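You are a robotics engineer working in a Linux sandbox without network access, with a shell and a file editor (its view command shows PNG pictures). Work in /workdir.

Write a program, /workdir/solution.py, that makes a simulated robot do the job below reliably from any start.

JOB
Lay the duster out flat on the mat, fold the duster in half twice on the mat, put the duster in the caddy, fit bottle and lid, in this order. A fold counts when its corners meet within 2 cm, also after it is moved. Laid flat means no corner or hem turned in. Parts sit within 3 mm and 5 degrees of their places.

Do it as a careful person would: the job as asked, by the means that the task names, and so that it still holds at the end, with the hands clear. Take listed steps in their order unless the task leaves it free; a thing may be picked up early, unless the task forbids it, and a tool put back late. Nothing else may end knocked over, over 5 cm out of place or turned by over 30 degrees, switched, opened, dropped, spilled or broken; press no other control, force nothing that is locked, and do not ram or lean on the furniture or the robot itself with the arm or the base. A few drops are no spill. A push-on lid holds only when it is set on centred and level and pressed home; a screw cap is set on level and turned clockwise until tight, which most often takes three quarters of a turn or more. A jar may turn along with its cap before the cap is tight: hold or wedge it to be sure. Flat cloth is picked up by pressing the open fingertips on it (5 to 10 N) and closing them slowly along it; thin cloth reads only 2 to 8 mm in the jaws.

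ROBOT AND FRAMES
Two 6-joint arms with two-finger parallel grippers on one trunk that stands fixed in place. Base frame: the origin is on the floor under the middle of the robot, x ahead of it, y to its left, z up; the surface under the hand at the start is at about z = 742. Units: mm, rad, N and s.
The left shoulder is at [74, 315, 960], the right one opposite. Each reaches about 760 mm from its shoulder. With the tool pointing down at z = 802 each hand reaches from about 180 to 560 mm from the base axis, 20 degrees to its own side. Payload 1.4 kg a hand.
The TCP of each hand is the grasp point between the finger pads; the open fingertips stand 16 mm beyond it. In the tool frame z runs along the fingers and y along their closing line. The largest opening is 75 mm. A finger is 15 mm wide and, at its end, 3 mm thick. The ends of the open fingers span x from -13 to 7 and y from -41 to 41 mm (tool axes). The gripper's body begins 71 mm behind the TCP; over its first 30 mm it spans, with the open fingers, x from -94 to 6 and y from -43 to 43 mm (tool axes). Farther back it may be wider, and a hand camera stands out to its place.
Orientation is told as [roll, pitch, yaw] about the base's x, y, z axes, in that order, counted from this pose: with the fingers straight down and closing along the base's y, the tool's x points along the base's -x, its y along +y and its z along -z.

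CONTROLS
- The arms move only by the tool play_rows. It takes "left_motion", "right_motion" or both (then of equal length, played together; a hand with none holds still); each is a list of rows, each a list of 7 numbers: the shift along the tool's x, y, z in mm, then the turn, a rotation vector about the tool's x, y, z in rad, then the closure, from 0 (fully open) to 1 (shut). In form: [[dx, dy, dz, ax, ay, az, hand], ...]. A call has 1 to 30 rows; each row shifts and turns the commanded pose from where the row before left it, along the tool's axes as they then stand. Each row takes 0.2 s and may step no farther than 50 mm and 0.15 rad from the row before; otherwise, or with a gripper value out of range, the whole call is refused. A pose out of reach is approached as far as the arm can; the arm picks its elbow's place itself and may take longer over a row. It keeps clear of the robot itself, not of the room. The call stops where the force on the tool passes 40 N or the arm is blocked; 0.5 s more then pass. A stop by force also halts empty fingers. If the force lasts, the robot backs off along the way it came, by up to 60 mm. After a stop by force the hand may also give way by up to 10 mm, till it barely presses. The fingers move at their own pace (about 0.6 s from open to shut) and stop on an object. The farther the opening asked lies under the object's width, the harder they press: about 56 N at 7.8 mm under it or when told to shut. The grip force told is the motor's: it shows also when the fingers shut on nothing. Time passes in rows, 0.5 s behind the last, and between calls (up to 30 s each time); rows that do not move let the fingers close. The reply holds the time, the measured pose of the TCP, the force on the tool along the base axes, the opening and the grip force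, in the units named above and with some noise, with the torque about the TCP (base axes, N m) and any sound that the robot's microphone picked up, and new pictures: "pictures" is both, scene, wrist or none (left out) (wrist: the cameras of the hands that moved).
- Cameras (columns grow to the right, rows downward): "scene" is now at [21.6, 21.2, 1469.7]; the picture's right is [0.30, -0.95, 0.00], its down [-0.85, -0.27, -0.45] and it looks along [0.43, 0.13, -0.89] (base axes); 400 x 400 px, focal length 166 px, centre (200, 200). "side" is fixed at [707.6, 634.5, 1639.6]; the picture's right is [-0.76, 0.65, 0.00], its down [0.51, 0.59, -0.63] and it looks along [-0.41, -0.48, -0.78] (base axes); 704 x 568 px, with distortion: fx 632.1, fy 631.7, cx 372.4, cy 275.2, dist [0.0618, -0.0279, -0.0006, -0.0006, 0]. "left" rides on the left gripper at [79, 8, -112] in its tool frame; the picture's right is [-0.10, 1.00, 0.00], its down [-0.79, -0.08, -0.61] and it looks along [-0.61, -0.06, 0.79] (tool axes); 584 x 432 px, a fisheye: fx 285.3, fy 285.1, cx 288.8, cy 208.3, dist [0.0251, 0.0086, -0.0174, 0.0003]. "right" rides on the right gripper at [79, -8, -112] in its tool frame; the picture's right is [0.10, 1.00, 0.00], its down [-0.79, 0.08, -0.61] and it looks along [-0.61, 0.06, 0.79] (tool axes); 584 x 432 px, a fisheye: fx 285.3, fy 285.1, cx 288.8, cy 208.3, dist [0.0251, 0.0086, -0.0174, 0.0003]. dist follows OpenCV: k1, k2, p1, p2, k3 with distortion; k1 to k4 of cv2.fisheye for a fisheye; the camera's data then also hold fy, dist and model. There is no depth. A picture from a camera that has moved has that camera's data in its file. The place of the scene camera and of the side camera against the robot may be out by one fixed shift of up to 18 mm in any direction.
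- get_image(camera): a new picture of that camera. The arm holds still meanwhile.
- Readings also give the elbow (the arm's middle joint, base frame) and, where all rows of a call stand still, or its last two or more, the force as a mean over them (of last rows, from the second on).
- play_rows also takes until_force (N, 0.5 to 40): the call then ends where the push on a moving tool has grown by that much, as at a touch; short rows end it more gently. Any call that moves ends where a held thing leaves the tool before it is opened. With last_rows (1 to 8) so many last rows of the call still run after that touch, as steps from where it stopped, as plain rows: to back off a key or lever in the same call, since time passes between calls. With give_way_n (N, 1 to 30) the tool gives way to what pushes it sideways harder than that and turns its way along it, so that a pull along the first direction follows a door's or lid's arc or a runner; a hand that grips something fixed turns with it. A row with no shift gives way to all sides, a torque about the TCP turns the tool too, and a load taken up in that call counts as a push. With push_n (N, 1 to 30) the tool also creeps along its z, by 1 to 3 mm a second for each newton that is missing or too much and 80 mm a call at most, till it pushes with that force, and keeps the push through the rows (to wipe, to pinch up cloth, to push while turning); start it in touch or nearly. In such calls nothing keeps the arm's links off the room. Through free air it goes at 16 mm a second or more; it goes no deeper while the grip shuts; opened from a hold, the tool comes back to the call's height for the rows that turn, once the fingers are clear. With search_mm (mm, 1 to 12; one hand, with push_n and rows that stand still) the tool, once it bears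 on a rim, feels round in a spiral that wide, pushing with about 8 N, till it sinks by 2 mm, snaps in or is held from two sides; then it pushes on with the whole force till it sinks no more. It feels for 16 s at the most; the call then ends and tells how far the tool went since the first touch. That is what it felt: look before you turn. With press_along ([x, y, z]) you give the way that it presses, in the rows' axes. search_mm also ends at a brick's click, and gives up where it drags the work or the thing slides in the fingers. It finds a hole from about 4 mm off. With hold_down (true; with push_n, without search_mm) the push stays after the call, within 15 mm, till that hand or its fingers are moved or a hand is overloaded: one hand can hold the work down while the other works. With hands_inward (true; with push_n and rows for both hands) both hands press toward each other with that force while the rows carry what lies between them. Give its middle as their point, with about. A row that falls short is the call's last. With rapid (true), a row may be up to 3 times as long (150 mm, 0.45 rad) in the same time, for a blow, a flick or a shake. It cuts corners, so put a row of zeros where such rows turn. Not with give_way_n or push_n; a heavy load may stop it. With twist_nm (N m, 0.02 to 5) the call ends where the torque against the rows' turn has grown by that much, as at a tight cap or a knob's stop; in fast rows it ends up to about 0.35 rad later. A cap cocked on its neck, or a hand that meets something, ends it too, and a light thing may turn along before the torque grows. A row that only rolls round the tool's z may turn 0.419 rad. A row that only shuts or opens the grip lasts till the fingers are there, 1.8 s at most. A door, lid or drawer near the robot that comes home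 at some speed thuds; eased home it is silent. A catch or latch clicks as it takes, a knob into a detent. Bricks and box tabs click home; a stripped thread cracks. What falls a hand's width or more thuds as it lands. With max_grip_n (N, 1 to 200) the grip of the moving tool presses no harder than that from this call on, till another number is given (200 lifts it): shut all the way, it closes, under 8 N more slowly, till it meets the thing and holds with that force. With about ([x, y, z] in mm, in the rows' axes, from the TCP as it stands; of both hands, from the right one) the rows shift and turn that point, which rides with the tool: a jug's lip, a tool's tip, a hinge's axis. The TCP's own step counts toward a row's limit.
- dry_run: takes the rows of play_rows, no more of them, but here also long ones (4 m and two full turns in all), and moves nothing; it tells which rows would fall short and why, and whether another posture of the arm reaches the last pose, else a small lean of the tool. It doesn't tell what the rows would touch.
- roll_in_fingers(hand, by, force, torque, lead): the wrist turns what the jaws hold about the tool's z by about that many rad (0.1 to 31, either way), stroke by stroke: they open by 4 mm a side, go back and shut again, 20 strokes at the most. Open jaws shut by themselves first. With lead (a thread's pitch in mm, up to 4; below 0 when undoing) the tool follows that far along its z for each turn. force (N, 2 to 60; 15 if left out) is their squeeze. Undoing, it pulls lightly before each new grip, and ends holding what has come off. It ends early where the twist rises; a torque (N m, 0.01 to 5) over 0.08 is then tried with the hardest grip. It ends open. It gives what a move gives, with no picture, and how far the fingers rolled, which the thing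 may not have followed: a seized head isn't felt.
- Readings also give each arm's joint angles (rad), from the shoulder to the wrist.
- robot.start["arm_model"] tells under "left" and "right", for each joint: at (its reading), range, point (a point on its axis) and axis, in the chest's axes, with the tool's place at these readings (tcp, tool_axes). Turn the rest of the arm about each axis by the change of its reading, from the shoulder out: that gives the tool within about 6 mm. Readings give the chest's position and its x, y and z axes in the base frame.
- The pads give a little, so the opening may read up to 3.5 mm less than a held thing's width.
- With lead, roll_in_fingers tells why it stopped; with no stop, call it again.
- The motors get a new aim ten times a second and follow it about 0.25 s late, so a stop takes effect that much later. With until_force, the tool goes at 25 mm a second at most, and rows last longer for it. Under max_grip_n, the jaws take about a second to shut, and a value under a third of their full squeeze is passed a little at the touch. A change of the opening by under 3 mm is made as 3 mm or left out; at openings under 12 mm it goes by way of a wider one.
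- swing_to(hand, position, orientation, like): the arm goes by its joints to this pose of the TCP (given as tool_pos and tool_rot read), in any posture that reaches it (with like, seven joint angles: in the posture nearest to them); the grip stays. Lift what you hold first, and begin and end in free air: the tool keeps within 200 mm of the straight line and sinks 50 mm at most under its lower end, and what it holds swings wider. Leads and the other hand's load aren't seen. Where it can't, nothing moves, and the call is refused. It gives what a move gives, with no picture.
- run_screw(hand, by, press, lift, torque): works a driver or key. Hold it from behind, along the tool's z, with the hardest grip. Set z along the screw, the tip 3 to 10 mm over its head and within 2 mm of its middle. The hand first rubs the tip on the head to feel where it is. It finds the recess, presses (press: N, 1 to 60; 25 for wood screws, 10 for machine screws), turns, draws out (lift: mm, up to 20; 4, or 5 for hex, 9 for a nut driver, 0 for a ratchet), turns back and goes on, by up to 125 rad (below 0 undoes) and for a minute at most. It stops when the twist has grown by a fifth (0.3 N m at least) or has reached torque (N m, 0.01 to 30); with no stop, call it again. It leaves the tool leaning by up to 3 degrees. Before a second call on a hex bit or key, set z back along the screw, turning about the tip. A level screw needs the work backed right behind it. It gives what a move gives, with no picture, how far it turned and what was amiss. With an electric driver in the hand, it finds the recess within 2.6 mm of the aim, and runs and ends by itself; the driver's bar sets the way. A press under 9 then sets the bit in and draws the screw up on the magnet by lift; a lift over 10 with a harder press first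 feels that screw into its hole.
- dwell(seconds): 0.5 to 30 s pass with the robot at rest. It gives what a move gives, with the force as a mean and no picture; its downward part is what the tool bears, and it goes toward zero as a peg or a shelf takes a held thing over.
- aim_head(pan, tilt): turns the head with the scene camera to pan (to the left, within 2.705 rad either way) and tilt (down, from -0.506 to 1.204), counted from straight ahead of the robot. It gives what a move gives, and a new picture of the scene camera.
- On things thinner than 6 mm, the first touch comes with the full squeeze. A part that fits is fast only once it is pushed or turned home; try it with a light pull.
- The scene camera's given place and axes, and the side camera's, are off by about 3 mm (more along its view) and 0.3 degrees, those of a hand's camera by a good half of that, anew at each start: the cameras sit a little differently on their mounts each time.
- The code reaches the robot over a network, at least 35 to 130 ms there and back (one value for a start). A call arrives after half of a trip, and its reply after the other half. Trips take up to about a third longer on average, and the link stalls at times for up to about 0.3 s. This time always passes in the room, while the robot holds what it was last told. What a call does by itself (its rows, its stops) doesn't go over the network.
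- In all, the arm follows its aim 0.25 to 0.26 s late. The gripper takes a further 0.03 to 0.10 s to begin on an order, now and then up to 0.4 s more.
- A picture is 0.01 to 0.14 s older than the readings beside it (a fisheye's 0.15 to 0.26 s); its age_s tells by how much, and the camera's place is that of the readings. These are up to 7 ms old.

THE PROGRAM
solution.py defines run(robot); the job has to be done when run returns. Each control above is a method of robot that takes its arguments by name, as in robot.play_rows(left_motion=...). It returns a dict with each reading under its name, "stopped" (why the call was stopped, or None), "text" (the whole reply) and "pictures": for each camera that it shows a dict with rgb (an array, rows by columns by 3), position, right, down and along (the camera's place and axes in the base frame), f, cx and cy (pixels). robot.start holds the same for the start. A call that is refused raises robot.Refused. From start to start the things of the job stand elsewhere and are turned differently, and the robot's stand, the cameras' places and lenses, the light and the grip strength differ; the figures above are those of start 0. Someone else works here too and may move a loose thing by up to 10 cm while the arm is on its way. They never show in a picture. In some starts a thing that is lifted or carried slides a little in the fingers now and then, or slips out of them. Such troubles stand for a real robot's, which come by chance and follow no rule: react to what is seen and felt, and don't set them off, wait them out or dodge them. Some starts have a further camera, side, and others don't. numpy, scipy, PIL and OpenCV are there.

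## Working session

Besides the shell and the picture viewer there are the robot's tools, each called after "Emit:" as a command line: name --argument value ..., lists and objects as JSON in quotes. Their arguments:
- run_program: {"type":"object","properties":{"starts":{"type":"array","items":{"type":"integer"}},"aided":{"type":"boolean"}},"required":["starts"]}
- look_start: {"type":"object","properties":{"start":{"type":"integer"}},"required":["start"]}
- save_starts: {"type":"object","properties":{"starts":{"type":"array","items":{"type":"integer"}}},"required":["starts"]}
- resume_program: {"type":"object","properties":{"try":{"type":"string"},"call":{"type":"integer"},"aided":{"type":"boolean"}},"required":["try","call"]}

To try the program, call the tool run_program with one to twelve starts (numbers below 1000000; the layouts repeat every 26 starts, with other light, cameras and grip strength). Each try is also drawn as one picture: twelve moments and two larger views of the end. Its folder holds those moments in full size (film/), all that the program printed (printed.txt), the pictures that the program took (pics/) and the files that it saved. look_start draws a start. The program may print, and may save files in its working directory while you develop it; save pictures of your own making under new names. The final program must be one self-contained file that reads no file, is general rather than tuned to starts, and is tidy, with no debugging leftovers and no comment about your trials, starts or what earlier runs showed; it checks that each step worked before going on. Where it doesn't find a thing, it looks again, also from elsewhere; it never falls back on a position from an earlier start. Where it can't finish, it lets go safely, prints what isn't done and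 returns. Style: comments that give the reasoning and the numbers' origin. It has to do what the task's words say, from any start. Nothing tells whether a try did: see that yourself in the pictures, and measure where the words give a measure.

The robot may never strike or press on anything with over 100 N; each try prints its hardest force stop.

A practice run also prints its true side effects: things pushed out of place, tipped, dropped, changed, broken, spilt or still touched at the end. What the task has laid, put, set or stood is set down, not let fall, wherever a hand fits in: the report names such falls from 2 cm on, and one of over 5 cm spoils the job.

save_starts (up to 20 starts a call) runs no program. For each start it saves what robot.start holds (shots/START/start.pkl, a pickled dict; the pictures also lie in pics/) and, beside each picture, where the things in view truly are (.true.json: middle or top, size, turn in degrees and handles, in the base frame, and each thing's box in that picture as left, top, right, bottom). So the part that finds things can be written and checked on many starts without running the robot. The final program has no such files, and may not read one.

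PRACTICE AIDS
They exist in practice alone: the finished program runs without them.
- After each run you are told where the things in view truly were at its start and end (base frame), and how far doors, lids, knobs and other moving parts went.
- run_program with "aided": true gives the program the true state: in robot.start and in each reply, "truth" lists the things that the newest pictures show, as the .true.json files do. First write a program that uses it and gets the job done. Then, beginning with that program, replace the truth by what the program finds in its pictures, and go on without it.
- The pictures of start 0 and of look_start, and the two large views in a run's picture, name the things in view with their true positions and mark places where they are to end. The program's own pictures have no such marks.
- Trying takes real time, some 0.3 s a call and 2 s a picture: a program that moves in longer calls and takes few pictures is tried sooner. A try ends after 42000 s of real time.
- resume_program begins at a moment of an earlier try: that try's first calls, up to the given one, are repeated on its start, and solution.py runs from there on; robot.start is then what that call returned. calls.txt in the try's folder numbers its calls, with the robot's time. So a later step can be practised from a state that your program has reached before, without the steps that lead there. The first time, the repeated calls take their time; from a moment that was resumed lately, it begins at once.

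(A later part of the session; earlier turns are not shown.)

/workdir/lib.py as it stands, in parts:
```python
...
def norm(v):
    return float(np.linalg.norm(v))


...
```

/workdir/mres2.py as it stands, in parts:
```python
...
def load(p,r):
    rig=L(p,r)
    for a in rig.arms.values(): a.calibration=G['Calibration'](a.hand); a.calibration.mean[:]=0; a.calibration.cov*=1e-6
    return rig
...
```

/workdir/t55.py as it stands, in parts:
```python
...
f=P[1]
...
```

Emit:
run_program --starts '[134,135,136,137,138,139,140,141,142,143,144,145]'

```text
start 134: the program ran to its end; ended at 847 s after 407 calls; force stops 0; side effects: none; picture: runs/058_start134/film.png
truly, at the start (base frame, mm): duster middle [530.0, -29.0, 764.0], its own corners [[512.0, -37.0, 746.0], [493.0, -127.0, 743.0], [572.0, 23.0, 767.0], [587.0, 59.0, 743.0]], 25% lying open; mat top [430.0, 0.0, 742.0], turned -90.0 degrees; caddy top [390.0, -345.0, 744.0], turned -90.0 degrees; polish bottle middle [546.0, 307.0, 792.0], turned -159.0 degrees; caddy lid middle [359.0, 375.0, 760.0], turned -109.0 degrees; caddy middle [414.0, -345.0, 767.0], turned -90.0 degrees
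truly, at the end (base frame, mm): duster middle [387.0, -334.0, 750.0], its own corners [[316.0, -268.0, 748.0], [316.0, -269.0, 756.0], [321.0, -261.0, 753.0], [322.0, -264.0, 745.0]], 24% lying open; mat top [430.0, 0.0, 742.0], turned -90.0 degrees; caddy top [390.0, -345.0, 744.0], turned -90.0 degrees; polish bottle middle [516.0, -346.0, 796.0], turned 159.0 degrees; caddy lid middle [390.0, -345.0, 807.0], turned 180.0 degrees; caddy middle [414.0, -345.0, 767.0], turned -90.0 degrees
The duster's corners are seen 28 mm apart.
while fitting the lid: the jaws missed the lid
All steps are done, but the duster's corners may be more than 2 cm apart.

start 135: the program ran to its end; ended at 972 s after 451 calls; force stops 0; side effects: none; picture: runs/058_start135/film.png
truly, at the start (base frame, mm): duster middle [405.0, 96.0, 761.0], its own corners [[407.0, 100.0, 743.0], [412.0, 8.0, 743.0], [405.0, 139.0, 763.0], [465.0, 178.0, 744.0]], 21% lying open; mat top [380.0, 150.0, 742.0], turned -90.0 degrees; caddy top [340.0, -195.0, 744.0], turned -90.0 degrees; polish bottle middle [290.0, 602.0, 792.0], turned 86.0 degrees; caddy lid middle [307.0, 418.0, 761.0], turned 178.0 degrees; caddy middle [364.0, -195.0, 767.0], turned -90.0 degrees
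truly, at the end (base frame, mm): duster middle [343.0, -188.0, 752.0], its own corners [[285.0, -112.0, 750.0], [290.0, -115.0, 747.0], [293.0, -111.0, 762.0], [267.0, -117.0, 748.0]], 24% lying open; mat top [380.0, 150.0, 742.0], turned -90.0 degrees; caddy top [340.0, -195.0, 744.0], turned -90.0 degrees; polish bottle middle [465.0, -194.0, 796.0], turned -50.0 degrees; caddy lid middle [340.0, -195.0, 807.0], turned 90.0 degrees; caddy middle [364.0, -195.0, 767.0], turned -90.0 degrees
The duster's corners are seen 27 mm apart.
while fitting the bottle: stopped in row 30 (left hand): the held thing left the tool; the commanded pose is now the measured one
All steps are done, but the duster's corners may be more than 2 cm apart.

start 136: the program ran to its end; ended at 900 s after 442 calls; force stops 0; side effects: none; picture: runs/058_start136/film.png
truly, at the start (base frame, mm): duster middle [467.0, 32.0, 763.0], its own corners [[451.0, 24.0, 746.0], [493.0, -43.0, 761.0], [436.0, 91.0, 767.0], [462.0, 144.0, 744.0]], 20% lying open; mat top [480.0, 50.0, 742.0], turned -90.0 degrees; caddy top [440.0, -295.0, 744.0], turned -90.0 degrees; polish bottle middle [507.0, 321.0, 792.0], turned 44.0 degrees; caddy lid middle [517.0, 499.0, 760.0], turned 166.0 degrees; caddy middle [464.0, -295.0, 767.0], turned -90.0 degrees
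truly, at the end (base frame, mm): duster middle [433.0, -291.0, 750.0], its own corners [[348.0, -246.0, 756.0], [346.0, -250.0, 754.0], [349.0, -238.0, 748.0], [367.0, -212.0, 745.0]], 27% lying open; mat top [480.0, 50.0, 742.0], turned -90.0 degrees; caddy top [439.0, -295.0, 744.0], turned -90.0 degrees; polish bottle middle [566.0, -295.0, 796.0], turned 1.0 degrees; caddy lid middle [439.0, -295.0, 807.0], turned 90.0 degrees; caddy middle [464.0, -295.0, 767.0], turned -90.0 degrees
while handling the duster: the first fold is not neat
The duster's corners are seen 41 mm apart.
All steps are done, but the duster's corners may be more than 2 cm apart.

start 137: the program ran to its end; ended at 809 s after 391 calls; force stops 0; side effects: none; picture: runs/058_start137/film.png
truly, at the start (base frame, mm): duster middle [399.0, 76.0, 761.0], its own corners [[392.0, 62.0, 743.0], [414.0, -21.0, 746.0], [360.0, 146.0, 772.0], [415.0, 189.0, 743.0]], 25% lying open; mat top [380.0, 100.0, 742.0], turned -90.0 degrees; caddy top [340.0, -245.0, 744.0], turned -90.0 degrees; polish bottle middle [583.0, 398.0, 792.0], turned 11.0 degrees; caddy lid middle [336.0, 450.0, 760.0], turned 46.0 degrees; caddy middle [364.0, -245.0, 767.0], turned -90.0 degrees
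truly, at the end (base frame, mm): duster middle [341.0, -246.0, 749.0], its own corners [[281.0, -165.0, 757.0], [284.0, -164.0, 752.0], [272.0, -187.0, 755.0], [268.0, -187.0, 754.0]], 27% lying open; mat top [380.0, 100.0, 742.0], turned -90.0 degrees; caddy top [340.0, -245.0, 744.0], turned -90.0 degrees; polish bottle middle [466.0, -244.0, 796.0], turned -30.0 degrees; caddy lid middle [340.0, -244.0, 807.0], turned 0.0 degrees; caddy middle [364.0, -245.0, 767.0], turned -90.0 degrees
while handling the duster: stopped in row 13 (right hand): the arm was blocked; the commanded pose is now the measured one
The duster's corners are seen 28 mm apart.
All steps are done, but the duster's corners may be more than 2 cm apart.

start 138: the program ran to its end; ended at 803 s after 381 calls; force stops 0; side effects: none; picture: runs/058_start138/film.png
truly, at the start (base frame, mm): duster middle [508.0, 117.0, 766.0], its own corners [[512.0, 105.0, 743.0], [532.0, 33.0, 746.0], [475.0, 153.0, 775.0], [523.0, 207.0, 744.0]], 20% lying open; mat top [430.0, 50.0, 742.0], turned -90.0 degrees; caddy top [390.0, -295.0, 744.0], turned -90.0 degrees; polish bottle middle [706.0, 302.0, 792.0], turned 102.0 degrees; caddy lid middle [423.0, 431.0, 760.0], turned 166.0 degrees; caddy middle [414.0, -295.0, 767.0], turned -90.0 degrees
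truly, at the end (base frame, mm): duster middle [384.0, -289.0, 751.0], its own corners [[298.0, -246.0, 751.0], [320.0, -212.0, 754.0], [308.0, -226.0, 746.0], [300.0, -243.0, 745.0]], 26% lying open; mat top [430.0, 50.0, 742.0], turned -90.0 degrees; caddy top [390.0, -306.0, 744.0], turned -90.0 degrees; polish bottle middle [516.0, -305.0, 796.0], turned 113.0 degrees; caddy lid middle [391.0, -305.0, 807.0], turned 90.0 degrees; caddy middle [415.0, -306.0, 767.0], turned -90.0 degrees
The duster's corners are seen 42 mm apart.
All steps are done, but the duster's corners may be more than 2 cm apart.

start 139: the program ran to its end; ended at 563 s after 269 calls; force stops 0; side effects: none; picture: runs/058_start139/film.png
truly, at the start (base frame, mm): duster middle [598.0, 169.0, 762.0], its own corners [[583.0, 161.0, 743.0], [610.0, 75.0, 747.0], [609.0, 235.0, 768.0], [617.0, 263.0, 743.0]], 24% lying open; mat top [530.0, 150.0, 742.0], turned -90.0 degrees; caddy top [490.0, -195.0, 744.0], turned -90.0 degrees; polish bottle middle [708.0, 423.0, 792.0], turned 168.0 degrees; caddy lid middle [445.0, 467.0, 761.0], turned -143.0 degrees; caddy middle [514.0, -195.0, 767.0], turned -90.0 degrees
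truly, at the end (base frame, mm): duster middle [492.0, -175.0, 752.0], its own corners [[411.0, -121.0, 761.0], [414.0, -117.0, 759.0], [431.0, -117.0, 759.0], [437.0, -117.0, 772.0]], 23% lying open; mat top [530.0, 150.0, 742.0], turned -90.0 degrees; caddy top [490.0, -210.0, 744.0], turned -90.0 degrees; polish bottle middle [616.0, -209.0, 796.0], turned 82.0 degrees; caddy lid middle [491.0, -210.0, 807.0], turned -179.0 degrees; caddy middle [515.0, -210.0, 767.0], turned -90.0 degrees
The duster's corners are seen 6 mm apart.
The duster's corners are seen 3 mm apart.
The job is done.

start 140: the program ran to its end; ended at 1099 s after 528 calls; force stops 0; side effects: none; picture: runs/058_start140/film.png
truly, at the start (base frame, mm): duster middle [447.0, 104.0, 764.0], its own corners [[449.0, 103.0, 744.0], [510.0, 50.0, 743.0], [449.0, 167.0, 769.0], [445.0, 226.0, 743.0]], 20% lying open; mat top [480.0, 100.0, 742.0], turned -90.0 degrees; caddy top [440.0, -245.0, 744.0], turned -90.0 degrees; polish bottle middle [564.0, 494.0, 792.0], turned -88.0 degrees; caddy lid middle [418.0, 580.0, 760.0], turned -96.0 degrees; caddy middle [464.0, -245.0, 767.0], turned -90.0 degrees
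truly, at the end (base frame, mm): duster middle [447.0, -236.0, 752.0], its own corners [[389.0, -159.0, 748.0], [386.0, -164.0, 750.0], [365.0, -172.0, 748.0], [395.0, -160.0, 748.0]], 25% lying open; mat top [480.0, 100.0, 742.0], turned -90.0 degrees; caddy top [440.0, -245.0, 744.0], turned -90.0 degrees; polish bottle middle [565.0, -244.0, 796.0], turned 180.0 degrees; caddy lid middle [440.0, -246.0, 807.0], turned 180.0 degrees; caddy middle [464.0, -245.0, 767.0], turned -90.0 degrees
The duster's corners are seen 27 mm apart.
All steps are done, but the duster's corners may be more than 2 cm apart.

start 141: the program ran to its end; ended at 1099 s after 514 calls; force stops 0; side effects: none; picture: runs/058_start141/film.png
truly, at the start (base frame, mm): duster middle [580.0, 109.0, 765.0], its own corners [[586.0, 107.0, 743.0], [646.0, 44.0, 743.0], [573.0, 174.0, 753.0], [574.0, 212.0, 744.0]], 23% lying open; mat top [530.0, 100.0, 742.0], turned -90.0 degrees; caddy top [490.0, -245.0, 744.0], turned -90.0 degrees; polish bottle middle [754.0, 393.0, 792.0], turned 179.0 degrees; caddy lid middle [492.0, 443.0, 760.0], turned -14.0 degrees; caddy middle [514.0, -245.0, 767.0], turned -90.0 degrees
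truly, at the end (base frame, mm): duster middle [487.0, -235.0, 750.0], its own corners [[416.0, -167.0, 755.0], [412.0, -169.0, 755.0], [415.0, -171.0, 750.0], [422.0, -168.0, 745.0]], 24% lying open; mat top [530.0, 100.0, 742.0], turned -90.0 degrees; caddy top [489.0, -249.0, 744.0], turned -91.0 degrees; polish bottle middle [614.0, -253.0, 796.0], turned 92.0 degrees; caddy lid middle [489.0, -250.0, 807.0], turned -91.0 degrees; caddy middle [513.0, -250.0, 767.0], turned -91.0 degrees
The duster's corners are seen 5 mm apart.
The job is done.

start 142: the program ran to its end; ended at 868 s after 409 calls; force stops 0; side effects: none; picture: runs/058_start142/film.png
truly, at the start (base frame, mm): duster middle [474.0, 141.0, 763.0], its own corners [[491.0, 145.0, 743.0], [497.0, 56.0, 753.0], [500.0, 198.0, 761.0], [501.0, 248.0, 743.0]], 24% lying open; mat top [480.0, 150.0, 742.0], turned -90.0 degrees; caddy top [440.0, -195.0, 744.0], turned -90.0 degrees; polish bottle middle [736.0, 417.0, 792.0], turned -101.0 degrees; caddy lid middle [421.0, 558.0, 760.0], turned -118.0 degrees; caddy middle [464.0, -195.0, 767.0], turned -90.0 degrees
truly, at the end (base frame, mm): duster middle [440.0, -185.0, 751.0], its own corners [[372.0, -114.0, 752.0], [383.0, -108.0, 751.0], [357.0, -131.0, 749.0], [356.0, -136.0, 745.0]], 26% lying open; mat top [480.0, 150.0, 742.0], turned -90.0 degrees; caddy top [440.0, -195.0, 744.0], turned -90.0 degrees; polish bottle middle [566.0, -195.0, 796.0], turned 174.0 degrees; caddy lid middle [440.0, -194.0, 807.0], turned 180.0 degrees; caddy middle [464.0, -195.0, 767.0], turned -90.0 degrees
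The duster's corners are seen 36 mm apart.
All steps are done, but the duster's corners may be more than 2 cm apart.

start 143: the program ran to its end; ended at 1102 s after 514 calls; force stops 0; side effects: none; picture: runs/058_start143/film.png
truly, at the start (base frame, mm): duster middle [489.0, -54.0, 765.0], its own corners [[495.0, -64.0, 743.0], [535.0, -142.0, 750.0], [484.0, -1.0, 782.0], [506.0, 38.0, 743.0]], 24% lying open; mat top [480.0, 0.0, 742.0], turned -90.0 degrees; caddy top [440.0, -345.0, 744.0], turned -90.0 degrees; polish bottle middle [612.0, 278.0, 792.0], turned 95.0 degrees; caddy lid middle [407.0, 299.0, 761.0], turned -157.0 degrees; caddy middle [464.0, -345.0, 767.0], turned -90.0 degrees
truly, at the end (base frame, mm): duster middle [435.0, 6.0, 744.0], its own corners [[320.0, 176.0, 747.0], [278.0, -112.0, 743.0], [548.0, -167.0, 743.0], [548.0, 94.0, 747.0]], 95% lying open; mat top [480.0, 0.0, 742.0], turned -90.0 degrees; caddy top [440.0, -345.0, 744.0], turned -90.0 degrees; polish bottle middle [612.0, 278.0, 792.0], turned 95.0 degrees; caddy lid middle [407.0, 299.0, 761.0], turned -157.0 degrees; caddy middle [464.0, -345.0, 767.0], turned -90.0 degrees
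while handling the duster: the first fold is not neat
Stopped: the duster is not folded and in the caddy. Not done: lay the duster flat, fold it twice and put it in the caddy; fit the bottle; fit the lid.

start 144: the program ran to its end; ended at 1053 s after 486 calls; force stops 0; side effects: none; picture: runs/058_start144/film.png
truly, at the start (base frame, mm): duster middle [471.0, 20.0, 762.0], its own corners [[479.0, 15.0, 743.0], [521.0, -73.0, 743.0], [438.0, 68.0, 762.0], [466.0, 119.0, 743.0]], 21% lying open; mat top [430.0, 0.0, 742.0], turned -90.0 degrees; caddy top [390.0, -345.0, 744.0], turned -90.0 degrees; polish bottle middle [546.0, 336.0, 792.0], turned 2.0 degrees; caddy lid middle [388.0, 395.0, 760.0], turned -14.0 degrees; caddy middle [414.0, -345.0, 767.0], turned -90.0 degrees
truly, at the end (base frame, mm): duster middle [392.0, -330.0, 750.0], its own corners [[317.0, -272.0, 757.0], [317.0, -268.0, 751.0], [323.0, -267.0, 749.0], [337.0, -262.0, 777.0]], 25% lying open; mat top [430.0, 0.0, 742.0], turned -90.0 degrees; caddy top [390.0, -355.0, 744.0], turned -89.0 degrees; polish bottle middle [517.0, -355.0, 796.0], turned 4.0 degrees; caddy lid middle [391.0, -355.0, 807.0], turned -89.0 degrees; caddy middle [414.0, -355.0, 767.0], turned -89.0 degrees
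The duster's corners are seen 22 mm apart.
All steps are done, but the duster's corners may be more than 2 cm apart.

start 145: the program ran to its end; ended at 656 s after 321 calls; force stops 0; side effects: none; picture: runs/058_start145/film.png
truly, at the start (base frame, mm): duster middle [457.0, 90.0, 766.0], its own corners [[454.0, 79.0, 745.0], [504.0, 23.0, 743.0], [455.0, 166.0, 773.0], [432.0, 176.0, 743.0]], 23% lying open; mat top [480.0, 100.0, 742.0], turned -90.0 degrees; caddy top [440.0, -245.0, 744.0], turned -90.0 degrees; polish bottle middle [472.0, 334.0, 792.0], turned -104.0 degrees; caddy lid middle [461.0, 491.0, 760.0], turned 84.0 degrees; caddy middle [464.0, -245.0, 767.0], turned -90.0 degrees
truly, at the end (base frame, mm): duster middle [435.0, -231.0, 751.0], its own corners [[366.0, -163.0, 752.0], [362.0, -165.0, 749.0], [364.0, -161.0, 747.0], [373.0, -159.0, 745.0]], 25% lying open; mat top [480.0, 100.0, 742.0], turned -90.0 degrees; caddy top [440.0, -245.0, 744.0], turned -90.0 degrees; polish bottle middle [566.0, -245.0, 796.0], turned 128.0 degrees; caddy lid middle [439.0, -244.0, 807.0], turned 0.0 degrees; caddy middle [464.0, -245.0, 767.0], turned -90.0 degrees
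The duster's corners are seen 3 mm apart.
The duster's corners are seen 12 mm apart.
The job is done.
```

```bash
cd /workdir; ls -la --time-style=full-iso runs | tail -13; ls runs/058_start139 | head; cat > gaps.py <<'EOF'
import numpy as np, itertools
C={134:[[316,-268,748],[316,-269,756],[321,-261,753],[322,-264,745]],
135:[[285,-112,750],[290,-115,747],[293,-111,762],[267,-117,748]],
136:[[348,-246,756],[346,-250,754],[349,-238,748],[367,-212,745]],
137:[[281,-165,757],[284,-164,752],[272,-187,755],[268,-187,754]],
138:[[298,-246,751],[320,-212,754],[308,-226,746],[300,-243,745]],
139:[[411,-121,761],[414,-117,759],[431,-117,759],[437,-117,772]],
140:[[389,-159,748],[386,-164,750],[365,-172,748],[395,-160,748]],
141:[[416,-167,755],[412,-169,755],[415,-171,750],[422,-168,745]],
142:[[372,-114,752],[383,-108,751],[357,-131,749],[356,-136,745]],
144:[[317,-272,757],[317,-268,751],[323,-267,749],[337,-262,777]],
145:[[366,-163,752],[362,-165,749],[364,-161,747],[373,-159,745]]}
for s,c in C.items():
    c=np.array(c,float)
    print(s,[round(np.linalg.norm(c[i]-c[j])) for i,j in itertools.combinations(range(4),2)], 'xy', round(max(np.linalg.norm((c[i]-c[j])[:2]) for i,j in itertools.combinations(range(4),2))))
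EOF
python3 gaps.py
```

```text
drwxr-xr-x   5 agent agent  4096 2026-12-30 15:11:47.088823164 +0000 057_start133
drwxr-xr-x   4 agent agent  4096 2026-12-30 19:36:21.820110248 +0000 058_start134
drwxr-xr-x   4 agent agent  4096 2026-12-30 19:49:47.092074084 +0000 058_start135
drwxr-xr-x   4 agent agent  4096 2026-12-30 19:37:04.716108321 +0000 058_start136
drwxr-xr-x   4 agent agent  4096 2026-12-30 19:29:28.884128792 +0000 058_start137
drwxr-xr-x   4 agent agent  4096 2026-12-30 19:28:39.648131003 +0000 058_start138
drwxr-xr-x   4 agent agent  4096 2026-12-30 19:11:45.412176551 +0000 058_start139
drwxr-xr-x   4 agent agent  4096 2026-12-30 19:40:30.324099088 +0000 058_start140
drwxr-xr-x   4 agent agent  4096 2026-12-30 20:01:40.384042051 +0000 058_start141
drwxr-xr-x   4 agent agent  4096 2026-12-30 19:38:08.724105447 +0000 058_start142
drwxr-xr-x   4 agent agent  4096 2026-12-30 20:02:26.788039967 +0000 058_start143
drwxr-xr-x   4 agent agent  4096 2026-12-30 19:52:03.460067960 +0000 058_start144
drwxr-xr-x   4 agent agent  4096 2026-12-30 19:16:56.816162567 +0000 058_start145
calls.txt
film
film.png
pics
printed.txt
solution.py
134 [8, 10, 8, 10, 13, 9] xy 9
135 [7, 14, 19, 16, 23, 30] xy 27
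136 [5, 11, 40, 14, 44, 32] xy 43
137 [6, 24, 26, 26, 28, 4] xy 28
138 [41, 23, 7, 20, 38, 19] xy 40
139 [5, 20, 29, 17, 26, 14] xy 26
140 [6, 27, 6, 23, 10, 32] xy 32
141 [4, 6, 12, 6, 14, 9] xy 10
142 [13, 23, 28, 35, 39, 6] xy 39
144 [7, 11, 30, 6, 33, 32] xy 22
145 [5, 6, 11, 5, 13, 9] xy 13
```

```bash
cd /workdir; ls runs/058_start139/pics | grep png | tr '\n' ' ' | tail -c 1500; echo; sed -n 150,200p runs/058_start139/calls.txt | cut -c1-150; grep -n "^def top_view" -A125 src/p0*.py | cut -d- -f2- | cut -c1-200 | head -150
```

```text
000_left.png 000_right.png 000_scene.png 000_side.png 002_scene.png 005_left.png 006_right.png 010_left.png 011_right.png 015_left.png 018_left.png 022_right.png 025_left.png 026_right.png 030_left.png 046_right.png 049_right.png 074_left.png 075_right.png 078_left.png 079_right.png 099_left.png 100_right.png 115_left.png 116_right.png 131_left.png 132_right.png 136_left.png 137_right.png 153_left.png 154_right.png 161_left.png 173_left.png 182_right.png 185_left.png 186_right.png 188_left.png 190_right.png 207_right.png 217_right.png 219_right.png 222_left.png 225_left.png 232_left.png 242_right.png 244_right.png 246_right.png 254_right.png 265_right.png 268_left.png 270_left.png 277_left.png 286_left.png 289_right.png 291_right.png 299_right.png 309_right.png 312_right.png 
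150 324.6 s play_rows
151 324.7 s get_image
152 324.9 s get_image
153 328.7 s play_rows
154 328.8 s get_image
155 334.8 s play_rows
156 334.8 s get_image
157 336.4 s play_rows
158 337.4 s play_rows
159 338.4 s play_rows
160 339.4 s play_rows
161 340.4 s play_rows
162 344.7 s play_rows
163 346.4 s play_rows
164 347.8 s play_rows
165 350.2 s play_rows
166 357.2 s play_rows
167 361.6 s play_rows
168 363.0 s play_rows
169 365.0 s play_rows
170 370.2 s play_rows
171 370.3 s get_image
172 375.4 s play_rows
173 377.0 s play_rows
174 378.0 s play_rows
175 379.0 s play_rows
176 380.2 s play_rows
177 381.2 s play_rows
178 382.6 s play_rows
179 385.8 s play_rows
180 385.9 s get_image
181 390.0 s play_rows
182 390.1 s get_image
183 393.6 s play_rows
184 398.3 s play_rows
185 398.4 s get_image
186 403.4 s play_rows
187 403.4 s get_image
188 406.9 s play_rows
189 407.9 s play_rows
190 408.9 s play_rows
191 409.9 s play_rows
192 411.4 s play_rows
193 417.5 s play_rows
194 417.6 s get_image
195 419.7 s play_rows
196 420.7 s play_rows
197 422.3 s play_rows
198 423.5 s play_rows
199 424.5 s play_rows
200 426.7 s play_rows
src/p06_cloth_sight.py:25:def top_view(view, square, cell, z, *images):
26-    """The picture's brightness (as a logarithm), its yellow and these further images of it, as maps of a level square."""
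27-    grid = np.stack(np.meshgrid(*[np.arange(-square.half, square.half + 0.1, cell)] * 2, indexing="ij"), -1)
28-    places = square.place(grid.reshape(-1, 2))
29-    uv = view.project(np.c_[places, np.full(len(places), z)]).reshape(grid.shape).astype(np.float32)
30-    light, yellow, *more = (cv2.remap(image.astype(np.float32), uv, None, cv2.INTER_LINEAR)
31-                            for image in (view.smooth[..., :2].sum(2), view.yellowness(), *images))
32-    return np.log(light + 10), yellow > 0.11, *more
33-
34-
35-def shading(view, square, cell, z, blur):
36-    """How much brighter than its surroundings (within `blur` mm) the cloth is over a square, and where there is cloth."""
37-    light, yellow = top_view(view, square, cell, z)
38-    cloth = ndimage.binary_erosion(yellow, iterations=5).astype(np.float32)
39-    around = cv2.GaussianBlur(light * cloth, (0, 0), blur / cell) / (cv2.GaussianBlur(cloth, (0, 0), blur / cell) + 1e-6)
40-    return (light - around) * cloth, yellow
41-
42-
43-def hem_strength(light, hidden):
44-    """For each cell of a map (0.5 mm): how clearly a hem runs on from it for 40 mm, about along the rows.
45-
46-    A hem casts a thin shadow, so the brightness steps up into its layer. A wrinkle does that only for a short way."""
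47-    step = np.clip(2 * ndimage.gaussian_filter(light, (1.5, 2.0), order=(1, 0)), -0.0125, 0.025)    # per mm
48-    step, strengths = ndimage.maximum_filter1d(step * ~hidden, 3, axis=0), []
49-    for slope in np.arange(-0.28, 0.29, 0.04):
50-        means = []
51-        for piece in (np.arange(6, 43), np.arange(43, 80)):
52-            kernel = np.zeros((161, 161), np.float32)
53-            kernel[80 + np.round(slope * piece).astype(int), 80 + piece] = 1 / len(piece)
54-            means.append(cv2.filter2D(step, -1, kernel, borderType=cv2.BORDER_CONSTANT))
55-        strengths.append(np.min(means, axis=0))
56-    return np.max(strengths, axis=0)
57-
58-
59-def stacked_corners(view, tip, out):
60-    """Where a close picture from above shows the layers' corners, at the corner of a stack that points along `out`.
61-
62-    Those that jut out show in the outline, and those that lie on another layer where two hems start."""
63-    square = Square(tip - 50 * out, heading(-out) - np.pi / 4, 55)
64-    light, cloth, covered = top_view(view, square, 0.5, MAT_Z + 6, view.covered & ~view.yellow() & ~view.blue())
65-    hidden = ndimage.binary_dilation(covered > 0.5, iterations=8)
66-    if cloth.mean() < 0.3:
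67-        return np.zeros((0, 2))
68-    light = np.where(cloth, light, np.median(light[cloth]) - 0.5).astype(np.float32)    # the outline counts as a clear step
69-    one, other = hem_strength(light, hidden), hem_strength(light.T, hidden.T).T
70-    both = ndimage.gaussian_filter(one + other, 1) * (np.minimum(one, other) > 0.011) * cloth
71-    # Wrinkles cross here and there, too; so more than 30 mm from the tip, it takes clearer hems.
72-    cells = [cell for cell in np.argwhere((both > 0) & (both == ndimage.maximum_filter(both, 9)))
73-             if min(one[tuple(cell)], other[tuple(cell)]) > (0.016 if norm(square.place(cell / 2 - 55) - tip) < 30 else 0.020)]
74-    for border in borders(cloth, np.zeros(2)):
75-        ahead, behind = np.roll(border, -6, axis=0) - border, border - np.roll(border, 6, axis=0)
76-        bend = np.arctan2(cross2(behind, ahead), np.sum(behind * ahead, axis=1))
77-        for index in np.flatnonzero((bend > 0.6) & (bend == ndimage.maximum_filter1d(bend, 9, mode="wrap"))):
78-            cell = np.round(border[index]).astype(int)
79-            if not hidden[tuple(cell)] and cell.max() < 215 and unit(ahead[index] - behind[index]).sum() > 1.13:    # it points outward
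80-                cells.append(border[index])
81-    return square.place(np.reshape(cells, (-1, 2)) / 2 - 55)
82-
83-
84-class Spot:
85-    """A point of the duster's outline, the way out of the cloth there, and where it was seen from.
86-
87-    A `raised` one, such as a fold's edge, is placed only roughly by a single picture."""
88-
89-    def __init__(self, tip, out, eye=None, raised=False):
90-        self.tip, self.out, self.eye, self.raised = at(tip, CLOTH_Z), out, eye, raised
91-
92-
93-class Corner(Spot):
94-    """A point that juts out of the duster's outline."""
95-
96-    def __init__(self, border, index, eye):
97-        steps, ways, feet, self.runs, self.hems = np.arange(1, 200), [], [], [], []
98-        for side in (1, -1):
99-            edge = border[(index + side * steps) % len(border)]
100-            foot, way = edge[4:24].mean(0), unit(edge[14:24].mean(0) - edge[4:14].mean(0))
101-            straight = (np.abs(cross2(way, edge - foot)) < 2 + 0.08 * steps) & ((edge - foot) @ way > 0.9 * steps - 20)
102-            self.runs.append(int(np.argmin(np.r_[straight, False])))
103-            self.hems.append(edge)
104-            ways.append(way)
105-            feet.append(foot)
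106-        self.ways = ways    # along its two hems; the cloth is on the first one's left and the second one's right
107-        self.angle = float(np.arccos(np.clip(ways[0] @ ways[1], -1, 1)))
108-        super().__init__(border[index], unit([ways[0][1] - ways[1][1], ways[1][0] - ways[0][0]] - ways[0] - ways[1]), eye)
109-        self.apex = feet[0] + ways[0] * cross2(feet[1] - feet[0], ways[1]) / max(cross2(ways[0], ways[1]), 0.1)
110-        self.blunt = norm(self.apex - border[index])
111-        self.creases = 0.0
112-
113-    def hem_spot(self, hem, distance):
114-        edge = self.hems[hem]
115-        way = unit(edge[distance + 20] - edge[distance - 20])
116-        return Spot(edge[distance], left_of(way) * (1 if hem else -1), self.eye)
117-
118-    def rate(self):
119-        """0 to 1: how much it looks like a true corner that lies free.
120-
121-        Those are square, sharp, smooth, and their hems run straight for a while.
122-        A fold that meets a hem looks much the same, but shows a crease or a round tip."""
123-        square = 0.25 + 0.75 * min(ramp(self.angle, 2.3, 1.75), 0.5 + 0.5 * ramp(self.angle, 0.8, 1.25))
124-        sharp = 0.3 + 0.7 * ramp(self.blunt * np.sin(self.angle / 2), 5.5, 2.5)
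125-        free = 0.25 + 0.45 * ramp(min(self.runs), 20, 60) + 0.3 * ramp(max(self.runs), 40, 130)
126-        self.quality = square * sharp * free * (0.45 + 0.55 * ramp(self.creases, 0.05, 0.02))
127-
128-
129-class Sighting:
130-    """The duster in one picture, as a map of the mat's plane with 1 mm to a cell."""
131-
132-    def __init__(self, view, centre, half):
133-        cells = np.arange(-half, half + 1.0)
134-        grid = np.stack(np.meshgrid(centre[0] + cells, centre[1] + cells, [CLOTH_Z], indexing="ij"), -1)[:, :, 0]
135-        uv = view.project(grid).reshape(len(cells), len(cells), 2).astype(np.float32)
136-
137-        def mapped(image):
138-            return cv2.remap(image.astype(np.float32), uv, None, cv2.INTER_LINEAR)
139-
140-        self.origin, inside = grid[0, 0, :2], view.inside(uv)
141-        self.cloth = inside & (mapped(view.yellowness()) > 0.11)
142-        self.hidden = ~inside | (mapped(view.covered & ~view.yellow() & ~view.blue()) > 0.5)
143-        self.hidden &= ndimage.binary_dilation(ndimage.binary_erosion(self.hidden, iterations=3), iterations=4)
144-        self.blind = ndimage.binary_dilation(self.hidden, iterations=4)
145-        self.cloth = ndimage.binary_fill_holes(self.cloth)
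146-        shade = cv2.GaussianBlur(np.log(mapped(view.smooth[..., :2].sum(2)) + 10), (0, 0), 1.5)
147-        slope = np.hypot(*np.gradient(shade))
148-        within = ndimage.binary_erosion(self.cloth, iterations=6)
149-        self.corners = []
150-        for border in borders(self.cloth, self.origin):
```

```bash
cd /workdir; sed -n 365,479p src/p09_folding.py | grep -v "#DEV"
```

```text
    return Square(doubling.place(0.75 * doubling.length, doubling.width / 2, 0), heading(-doubling.way), DUSTER / 4)


def gather_edge(rig, packet):
    """The right hand takes the folded duster by its closed edge, while a left fingertip holds it down.

    One finger stands on the top layer, and the other is drawn to it along the mat, so that every layer rises between them."""
    arm, out, bite, force = rig.arms["right"], -packet.axes[1], 72, 5
    edge = packet.place((0, -packet.half[1]))

    def stance(width):
        roll = np.arcsin(STACK / max(width, 24))
        return Stance(at(edge - (bite - 9) * out, MAT_Z) + width / 2 * at(np.cos(roll) * out, np.sin(roll)), packet.yaw, 0, roll)

    # The left one is so near that the lower layers, shoved under the standing finger, find no room to buckle.
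    stops = {Stance(at(edge - reach * out, MAT_Z + 12), packet.yaw + off).swung(lean * out): abs(lean - 0.75) + 0.2 * abs(off) + reach / 12
             for reach, lean, off in product((84, 92, 100), (0.6, 0.75, 0.9, 1.05), (0, 0.5, -0.5, 1))}
    cost, index = easiest(rig, [(cost, *({"left": stop, "right": stance(width)} for width in (bite, 8))) for stop, cost in stops.items()])
    stop, spot = [*stops][index], Spot(edge, out, raised=True)
    rig.arms["left"].closure, arm.closure, arm.grip = 1.0, 1 - bite / OPENING, Grip(spot, stance(bite), bite, np.zeros(2), 0)
    rig.swing({"left": stop.moved(60 * UP), "right": stance(bite).moved(at(10 * out, 70))}, still=3)
    if find_again(rig.look("right"), spot) is None:
        raise Failed("the duster is no longer where it was")
    rig.line(({"left": stop.moved(14 * UP), "right": stance(bite).moved(12 * UP)}, 20), still=1)
    rig.settle(SIDE, tries=2)
    rig.line(({"left": stop, "right": stance(bite)}, 7))
    rig.press(["left"], PRESS, still=0)
    commands = []
    for row, width in enumerate((bite, bite, bite, 65, 57, 50, 42, 33, 25, 16, 0, 0)):
        arm.stance, friction = stance(max(width, 8)), 0.7 * (width < bite)
        angles = arm.pushing(arm.stance.pose("right"), force * at(-friction * out, -1), (-3, -max(width, 8) / 2, TIP))
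        commands.append((angles + (0, 0, 0, 0, 0, 0.002 * (row % 2)), 1 - width / OPENING))    # see Rig.rub
    rig.play({"right": commands}, still=2)
    rise(rig, ["left"])
    if "right" not in holding(rig) or arm.width < 3:    # that would be the top layer alone
        let_go(rig, ["right"], 0)
        raise Failed("the hand got no hold on the folded duster")
    rig.line((rig.shifted(["right"], at(20 * out, 16)), 8))
    park(rig, ["left"])


def put_away(rig, packet):
    """Takes the folded duster by its closed edge, and trails it over the caddy's rim.

    Held there, its layers can neither slide nor swing on each other. Hanging free
    it would droop and lose its shape, so its tail stays down all the way."""
    hand, caddy, out, way = "right", rig.caddy, -packet.axes[1], -rig.caddy.axes[1]
    gather_edge(rig, packet)
    rig.own_corners = [caddy.place((-RIM_HALF, RIM_HALF))]
    # Its corners lag behind the turn, toward the robot.
    stance, middle = rig.arms[hand].stance, caddy.place((8, 0))
    start, entry, share = stance.tips[:2], middle - (RIM_HALF + 10) * way, np.linspace(0, 1, 13)[1:, None]
    pull = 0.25 * norm(entry - start)
    curve = (1 - share)**2 * (start + share * (2 * start + 3 * pull * out)) + share**2 * ((3 - 2 * share) * entry - 3 * (1 - share) * pull * way)
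    tail, legs = start - 70 * out, []
    for place in [*curve, *np.linspace(entry, middle + 25 * way, 11)[1:]]:
        ahead = unit(place - tail)
        tail, past = place - 70 * ahead, (place - middle) @ way + RIM_HALF
        z = np.interp(past, (-130, -30, 35, 80, 107, 123), (765, 818, 818, 798, 772, 757))
        legs.append(({hand: Stance(at(place, z), wrist_yaw(hand, place, stance.yaw + wrap(heading(ahead) - heading(out))))}, 12))
    rig.line(*legs, still=1)
    if hand not in holding(rig):
        raise Failed("the duster slipped out of the jaws")
    rig.rub({hand: at(6 * way, 2)}, {hand: 24}, 0, 3)
    rig.line((rig.shifted([hand], at(6 * way, 14)), 8), (rig.shifted([hand], 110 * UP), 30))
    rig.arms[hand].grip = None
    return way


def smooth_in_caddy(rig, duster):
    """A fingertip draws the loose corners a little toward the caddy's corner, which spreads the ridge that the jaws have left."""
    caddy = rig.caddy
    way = unit(caddy.axes[1] - caddy.axes[0])
    corner = duster.border[np.argmax(duster.border @ way)]
    start, shift = caddy.nearest(corner - 30 * way, 26), caddy.nearest(corner + 30 * caddy.axes[1], 14) - corner
    stance = Stance(at(start, FLOOR_Z + 11), wrist_yaw("right", start, heading(-way))).swung(0.15 * way)
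    rig.swing({"right": stance.raised_to(RIM_Z + 50)})
    rig.line(({"right": stance.moved(14 * UP)}, 20), still=1)
    rig.settle(["right"], tries=1)
    rig.line(({"right": stance}, 10))
    rig.press(["right"], 5)
    rig.slide([{"right": shift}], 5, 0.3, exact=True)
    rise(rig, ["right"])


def look_into_caddy(rig):
    view = look_at(rig, ["right"], spread_over(rig.caddy, 770), 330)[0]
    return view, Duster([view], rig.caddy.centre, 200)


def lies_in_caddy(rig, way, fussy):
    """Still folded, and wholly below and within the rim, so that the lid will fit."""
    view, duster = look_into_caddy(rig)
    smooth_in_caddy(rig, duster)
    view, duster = look_into_caddy(rig)
    at_rim = view.on_plane(view.project(np.c_[duster.border, np.full(len(duster.border), CLOTH_Z)]), RIM_Z)
    if folded(duster, way, 2) is None or rig.caddy.outside(at_rim).max() > 2:
        return False
    if corners_meet(rig, "right", duster, unit(rig.caddy.axes[1] - rig.caddy.axes[0])):
        return True
    if not fussy:
        rig.doubts.append("the duster's corners may be more than 2 cm apart")
    return not fussy
```

```bash
cd /workdir; grep -n "^def corners_meet" -A45 src/p09_folding.py | grep -v "#DEV"; cat mont.py | head -20; python3 - <<'EOF'
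from PIL import Image, ImageDraw
names=['188_left','190_right','207_right','217_right','219_right','222_left','225_left','232_left','242_right','244_right','246_right','254_right']
W=Image.new('RGB',(4*438,3*324))
for i,n in enumerate(names):
    im=Image.open(f'runs/058_start139/pics/{n}.png').resize((438,324)); ImageDraw.Draw(im).text((3,3),n,fill='red'); W.paste(im,((i%4)*438,(i//4)*324))
W.save('v/m139.png')
EOF
```

```text
105:def corners_meet(rig, hand, duster, out):
106-    """Looks from close by at the corners of the twice folded duster, which point along `out`.
107-
108-    They may be 20 mm apart. Of that, 5 are left for their heights and for what the upper layers hide."""
109-    tip = duster.border[np.argmax(duster.border @ out)]
110-    view = look_at(rig, [hand], spread_over(Square(tip - 20 * out, heading(out) + np.pi / 4, 25), MAT_Z + 6, 3), 200)[0]
111-    corners = stacked_corners(view, tip, out)
113-    apart = max((norm(a - b) for a in corners for b in corners), default=np.inf)
114-    print("The duster's corners are seen %.0f mm apart." % apart)
115-    return apart < 15
116-
117-
118-def strain(rig, stances):
119-    """How awkward {hand: stance} is: leans and turned-back yaws in rad, and more where room is short."""
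120-    cost, angles = 0.0, {}
121-    for hand, stance in stances.items():
122-        eased = stance.eased(hand)
123-        lean = eased.lean(hand)
124-        if lean is None:
125-            return np.inf
126-        angles[hand] = inverse(hand, *eased.leant(hand, lean))[0]
127-        room = rig.room_gap(hand, angles[hand])
128-        cost += lean + abs(wrap(eased.yaw - stance.yaw)) + max(14 - room, 0) / 25 + max(-room, 0) / 3
129-    return cost + max(-rig.arms_gap(angles), 0) / 4
130-
131-
132-def easiest(rig, options):
133-    """Of options (cost, {hand: stance}, ...), the one of least cost and strain, as (both together, its index)."""
134-    best = np.inf, 0
135-    for index in np.argsort([option[0] for option in options]):
136-        cost, *steps = options[index]
137-        if cost >= best[0]:
138-            break
139-        for stances in steps:
140-            cost += strain(rig, stances) / len(steps) if cost < best[0] else 0
141-        best = min(best, (cost, index))
142-    return best
143-
144-
145-def standing_corner(view, guess, hem, down):
146-    """Where a picture shows the corner of an upright piece of cloth near this guess; None if it doesn't.
147-
148-    Its edges run about along `hem` and `down` from it. The depth is taken from their plane."""
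149-    uv = view.project([guess, guess + 10 * hem, guess + 10 * down])
150-    out, radius = -unit(unit(uv[1] - uv[0]) + unit(uv[2] - uv[0])), view.focal[0] * 42 / norm(guess - view.p)
import sys,cv2,numpy as np
def mont(files,cols,out,scale=1.0,labels=None):
    ims=[cv2.imread(f) if isinstance(f,str) else f for f in files]
    ims=[cv2.resize(i,None,fx=scale,fy=scale,interpolation=cv2.INTER_AREA if scale<1 else cv2.INTER_CUBIC) for i in ims]
    h=max(i.shape[0] for i in ims); w=max(i.shape[1] for i in ims)
    rows=(len(ims)+cols-1)//cols
    M=np.zeros((rows*h,cols*w,3),np.uint8)
    for k,i in enumerate(ims):
        r,c=divmod(k,cols); M[r*h:r*h+i.shape[0],c*w:c*w+i.shape[1]]=i
        l=labels[k] if labels else (files[k][-28:] if isinstance(files[k],str) else str(k))
        cv2.putText(M,l,(c*w+3,r*h+14),0,0.45,(0,0,0),3);cv2.putText(M,l,(c*w+3,r*h+14),0,0.45,(255,255,255),1)
    cv2.imwrite(out,M)
if __name__=='__main__':
    mont(sys.argv[4:],int(sys.argv[2]),sys.argv[1],float(sys.argv[3]))
```

View /workdir/v/m139.png

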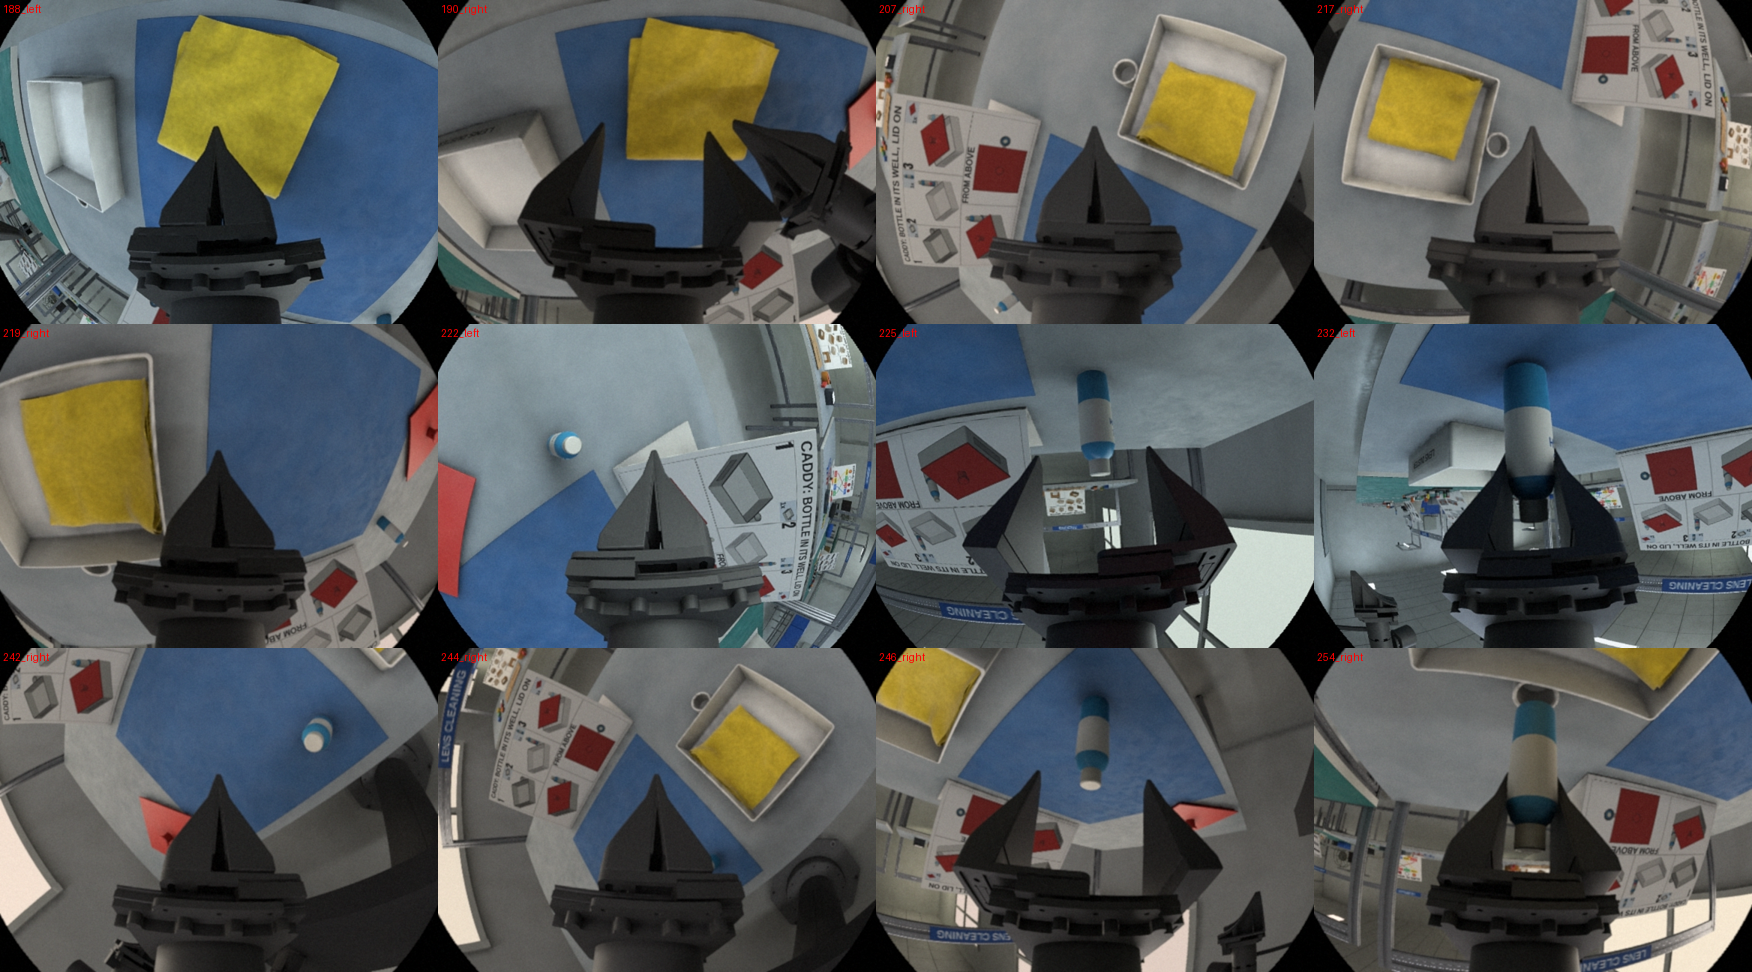

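```bash
cd /workdir; grep -n "^def locate_caddy" -A32 src/*.py | cut -d- -f3- | grep -v "#DEV" | cut -c1-190; cat > cv.py <<'EOF'
import sys,glob,json,numpy as np,cv2,os
import lib
from mont import mont
def view(f):
    d=json.load(open(f[:-4]+'.json')); d['rgb']=cv2.imread(f)[...,::-1].copy(); return d
def proj(d,P):
    P=np.asarray(P,float)-d['position']; c=np.stack([P@np.array(d[k]) for k in('right','down','along')],-1)
    r=np.hypot(c[...,0],c[...,1]); th=np.arctan2(r,c[...,2]); k=d['dist']
    td=th*(1+k[0]*th**2+k[1]*th**4+k[2]*th**6+k[3]*th**8)
    return np.stack([d['cx']+d['f']*td*c[...,0]/r,d['cy']+d['fy']*td*c[...,1]/r],-1)
def top(d,c,half,z,n=320):
    g=np.linspace(half,-half,n); X,Y=np.meshgrid(c[0]+g,c[1]+g,indexing='ij')
    uv=proj(d,np.stack([X,Y,np.full_like(X,z)],-1)).astype(np.float32)
    return cv2.remap(d['rgb'][...,::-1].copy(),uv,None,cv2.INTER_CUBIC)
if __name__=='__main__':
    for s in range(134,146):
        fs=sorted(glob.glob(f'runs/058_start{s}/pics/*_left.png')+glob.glob(f'runs/058_start{s}/pics/*_right.png'))
        print(s,' '.join(os.path.basename(f)[:5].replace('_','') for f in fs[-42:-10]))
EOF
python3 cv.py
```

```text
src/p10_parts_work.py:164:def locate_caddy(rig):
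    """First where it was last seen, then anywhere on the table."""
    known = rig.caddy
    places = [Square(known.centre, 0, 130)] * 2 if known else []
    note_caddy(rig, search(rig, "caddy", lambda view, place: find_caddy(view, place, known), places + table_places(rig, -1)))


def locate(rig, part):
    """The part's pose: first where it was last seen or let go of, then anywhere on the table."""
    last = rig.room.get(part.name)
    places = [Square(last[0].centre, 0, part.radius + more) for more in (50, 130)] if last else []
    side = 1 if last is None or last[0].centre[1] > 0 else -1
    p, rot = search(rig, part.name, lambda view, _: part.find(view, rig.mat), places + table_places(rig, side))
    if stands(p, rot):
        p[2] = MAT_Z if rig.mat.outside(p) < 0 else TABLE_Z
    rig.room.update(part.boxes(p, rot))
    return p, rot


def stands(p, rot):
    return p[2] < MAT_Z + 6 and rot[2, 2] > 0.99


def take_stock(rig):
    """Finds the things round the mat, so that hands and duster keep off them."""
    locate(rig, Lid)
    bottle = rig.mat.local(locate(rig, Bottle)[0])
    locate_caddy(rig)
    del rig.room["things"]
    mat = rig.mat
    rig.room.update(leaflet_boxes(mat, max(MAT_HALF, bottle[0] + 16)))
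    # The lid may lie partly on the mat, the duster could sweep the bottle over, and the hands can't work under the chest.
    left = np.clip(min(mat.local(rig.room["lid"][0].corners())[:, 1].min() - 8, bottle[1] - 45), DUSTER / 2, MAT_HALF)
134 207r 221l 222r 236l 237r 251l 252r 264l 265r 267l 268r 283l 284r 291l 302l 316r 318l 319r 321r 336r 347r 349r 352l 354l 362l 370l 373r 375r 383r 393r 396l 398l
135 262l 263r 281l 282r 296l 297r 311l 312r 326l 327r 329l 330r 334l 335r 349l 350r 357l 368l 377r 379l 380r 382r 398r 407r 409r 413l 415l 426l 432r 434r 441r 451r
136 259l 260r 274l 275r 277l 278r 295l 296r 310l 311r 325l 326r 329l 330r 345l 346r 351l 362l 372r 374l 375r 377r 393r 402r 404r 407l 409l 417l 424l 427r 429r 437r
137 204l 205r 219l 220r 224l 225r 240l 241r 248l 258l 267r 269l 270r 273r 288r 297r 299r 303l 305l 312l 320l 324r 326r 333r 344r 347l 349l 356l 365l 368r 370r 377r
138 187l 188r 202l 203r 218l 219r 233l 234r 245l 246r 260l 261r 264l 265r 280l 281r 287l 299l 308r 310l 311r 313r 328r 337r 339r 343l 345l 352l 361l 364r 366r 373r
139 049r 074l 075r 078l 079r 099l 100r 115l 116r 131l 132r 136l 137r 153l 154r 161l 173l 182r 185l 186r 188l 190r 207r 217r 219r 222l 225l 232l 242r 244r 246r 254r
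140 345r 351l 362l 372r 374l 375r 377r 393r 403r 405r 408l 410l 417l 427r 429r 431r 438r 449r 452l 454l 461l 469l 473r 475r 482r 488r 494r 501r 510l 513r 515r 523r
141 315r 333l 334r 348l 349r 363l 364r 378l 379r 392l 393r 397l 398r 412l 413r 420l 431l 440r 442l 443r 445r 461r 470r 472r 475l 477l 486l 494l 497r 499r 507r 516r
142 227l 228r 242l 243r 254l 255r 269l 270r 272l 273r 287l 288r 291l 292r 307l 308r 313l 325l 334r 336l 337r 339r 355r 364r 366r 370l 372l 379l 388l 391r 393r 400r
143 274l 275r 293r 295r 313l 314r 316l 317r 320r 334l 337l 358l 361l 379l 380r 394l 395r 409l 410r 423l 424r 438l 439r 453l 454r 467l 468r 470l 471r 480l 497l 498r
144 300l 301r 315l 316r 330l 331r 342l 343r 357l 358r 371l 372r 376l 377r 391l 392r 398l 408l 418r 420l 421r 423r 439r 448r 450r 453l 455l 463l 472r 474r 476r 483r
145 110r 129l 130r 145l 146r 161l 162r 177l 178r 181l 182r 198l 199r 205l 217l 226r 229l 230r 232l 234r 250r 260r 262r 265l 268l 275l 285r 287r 289r 296r 307r 310l
```

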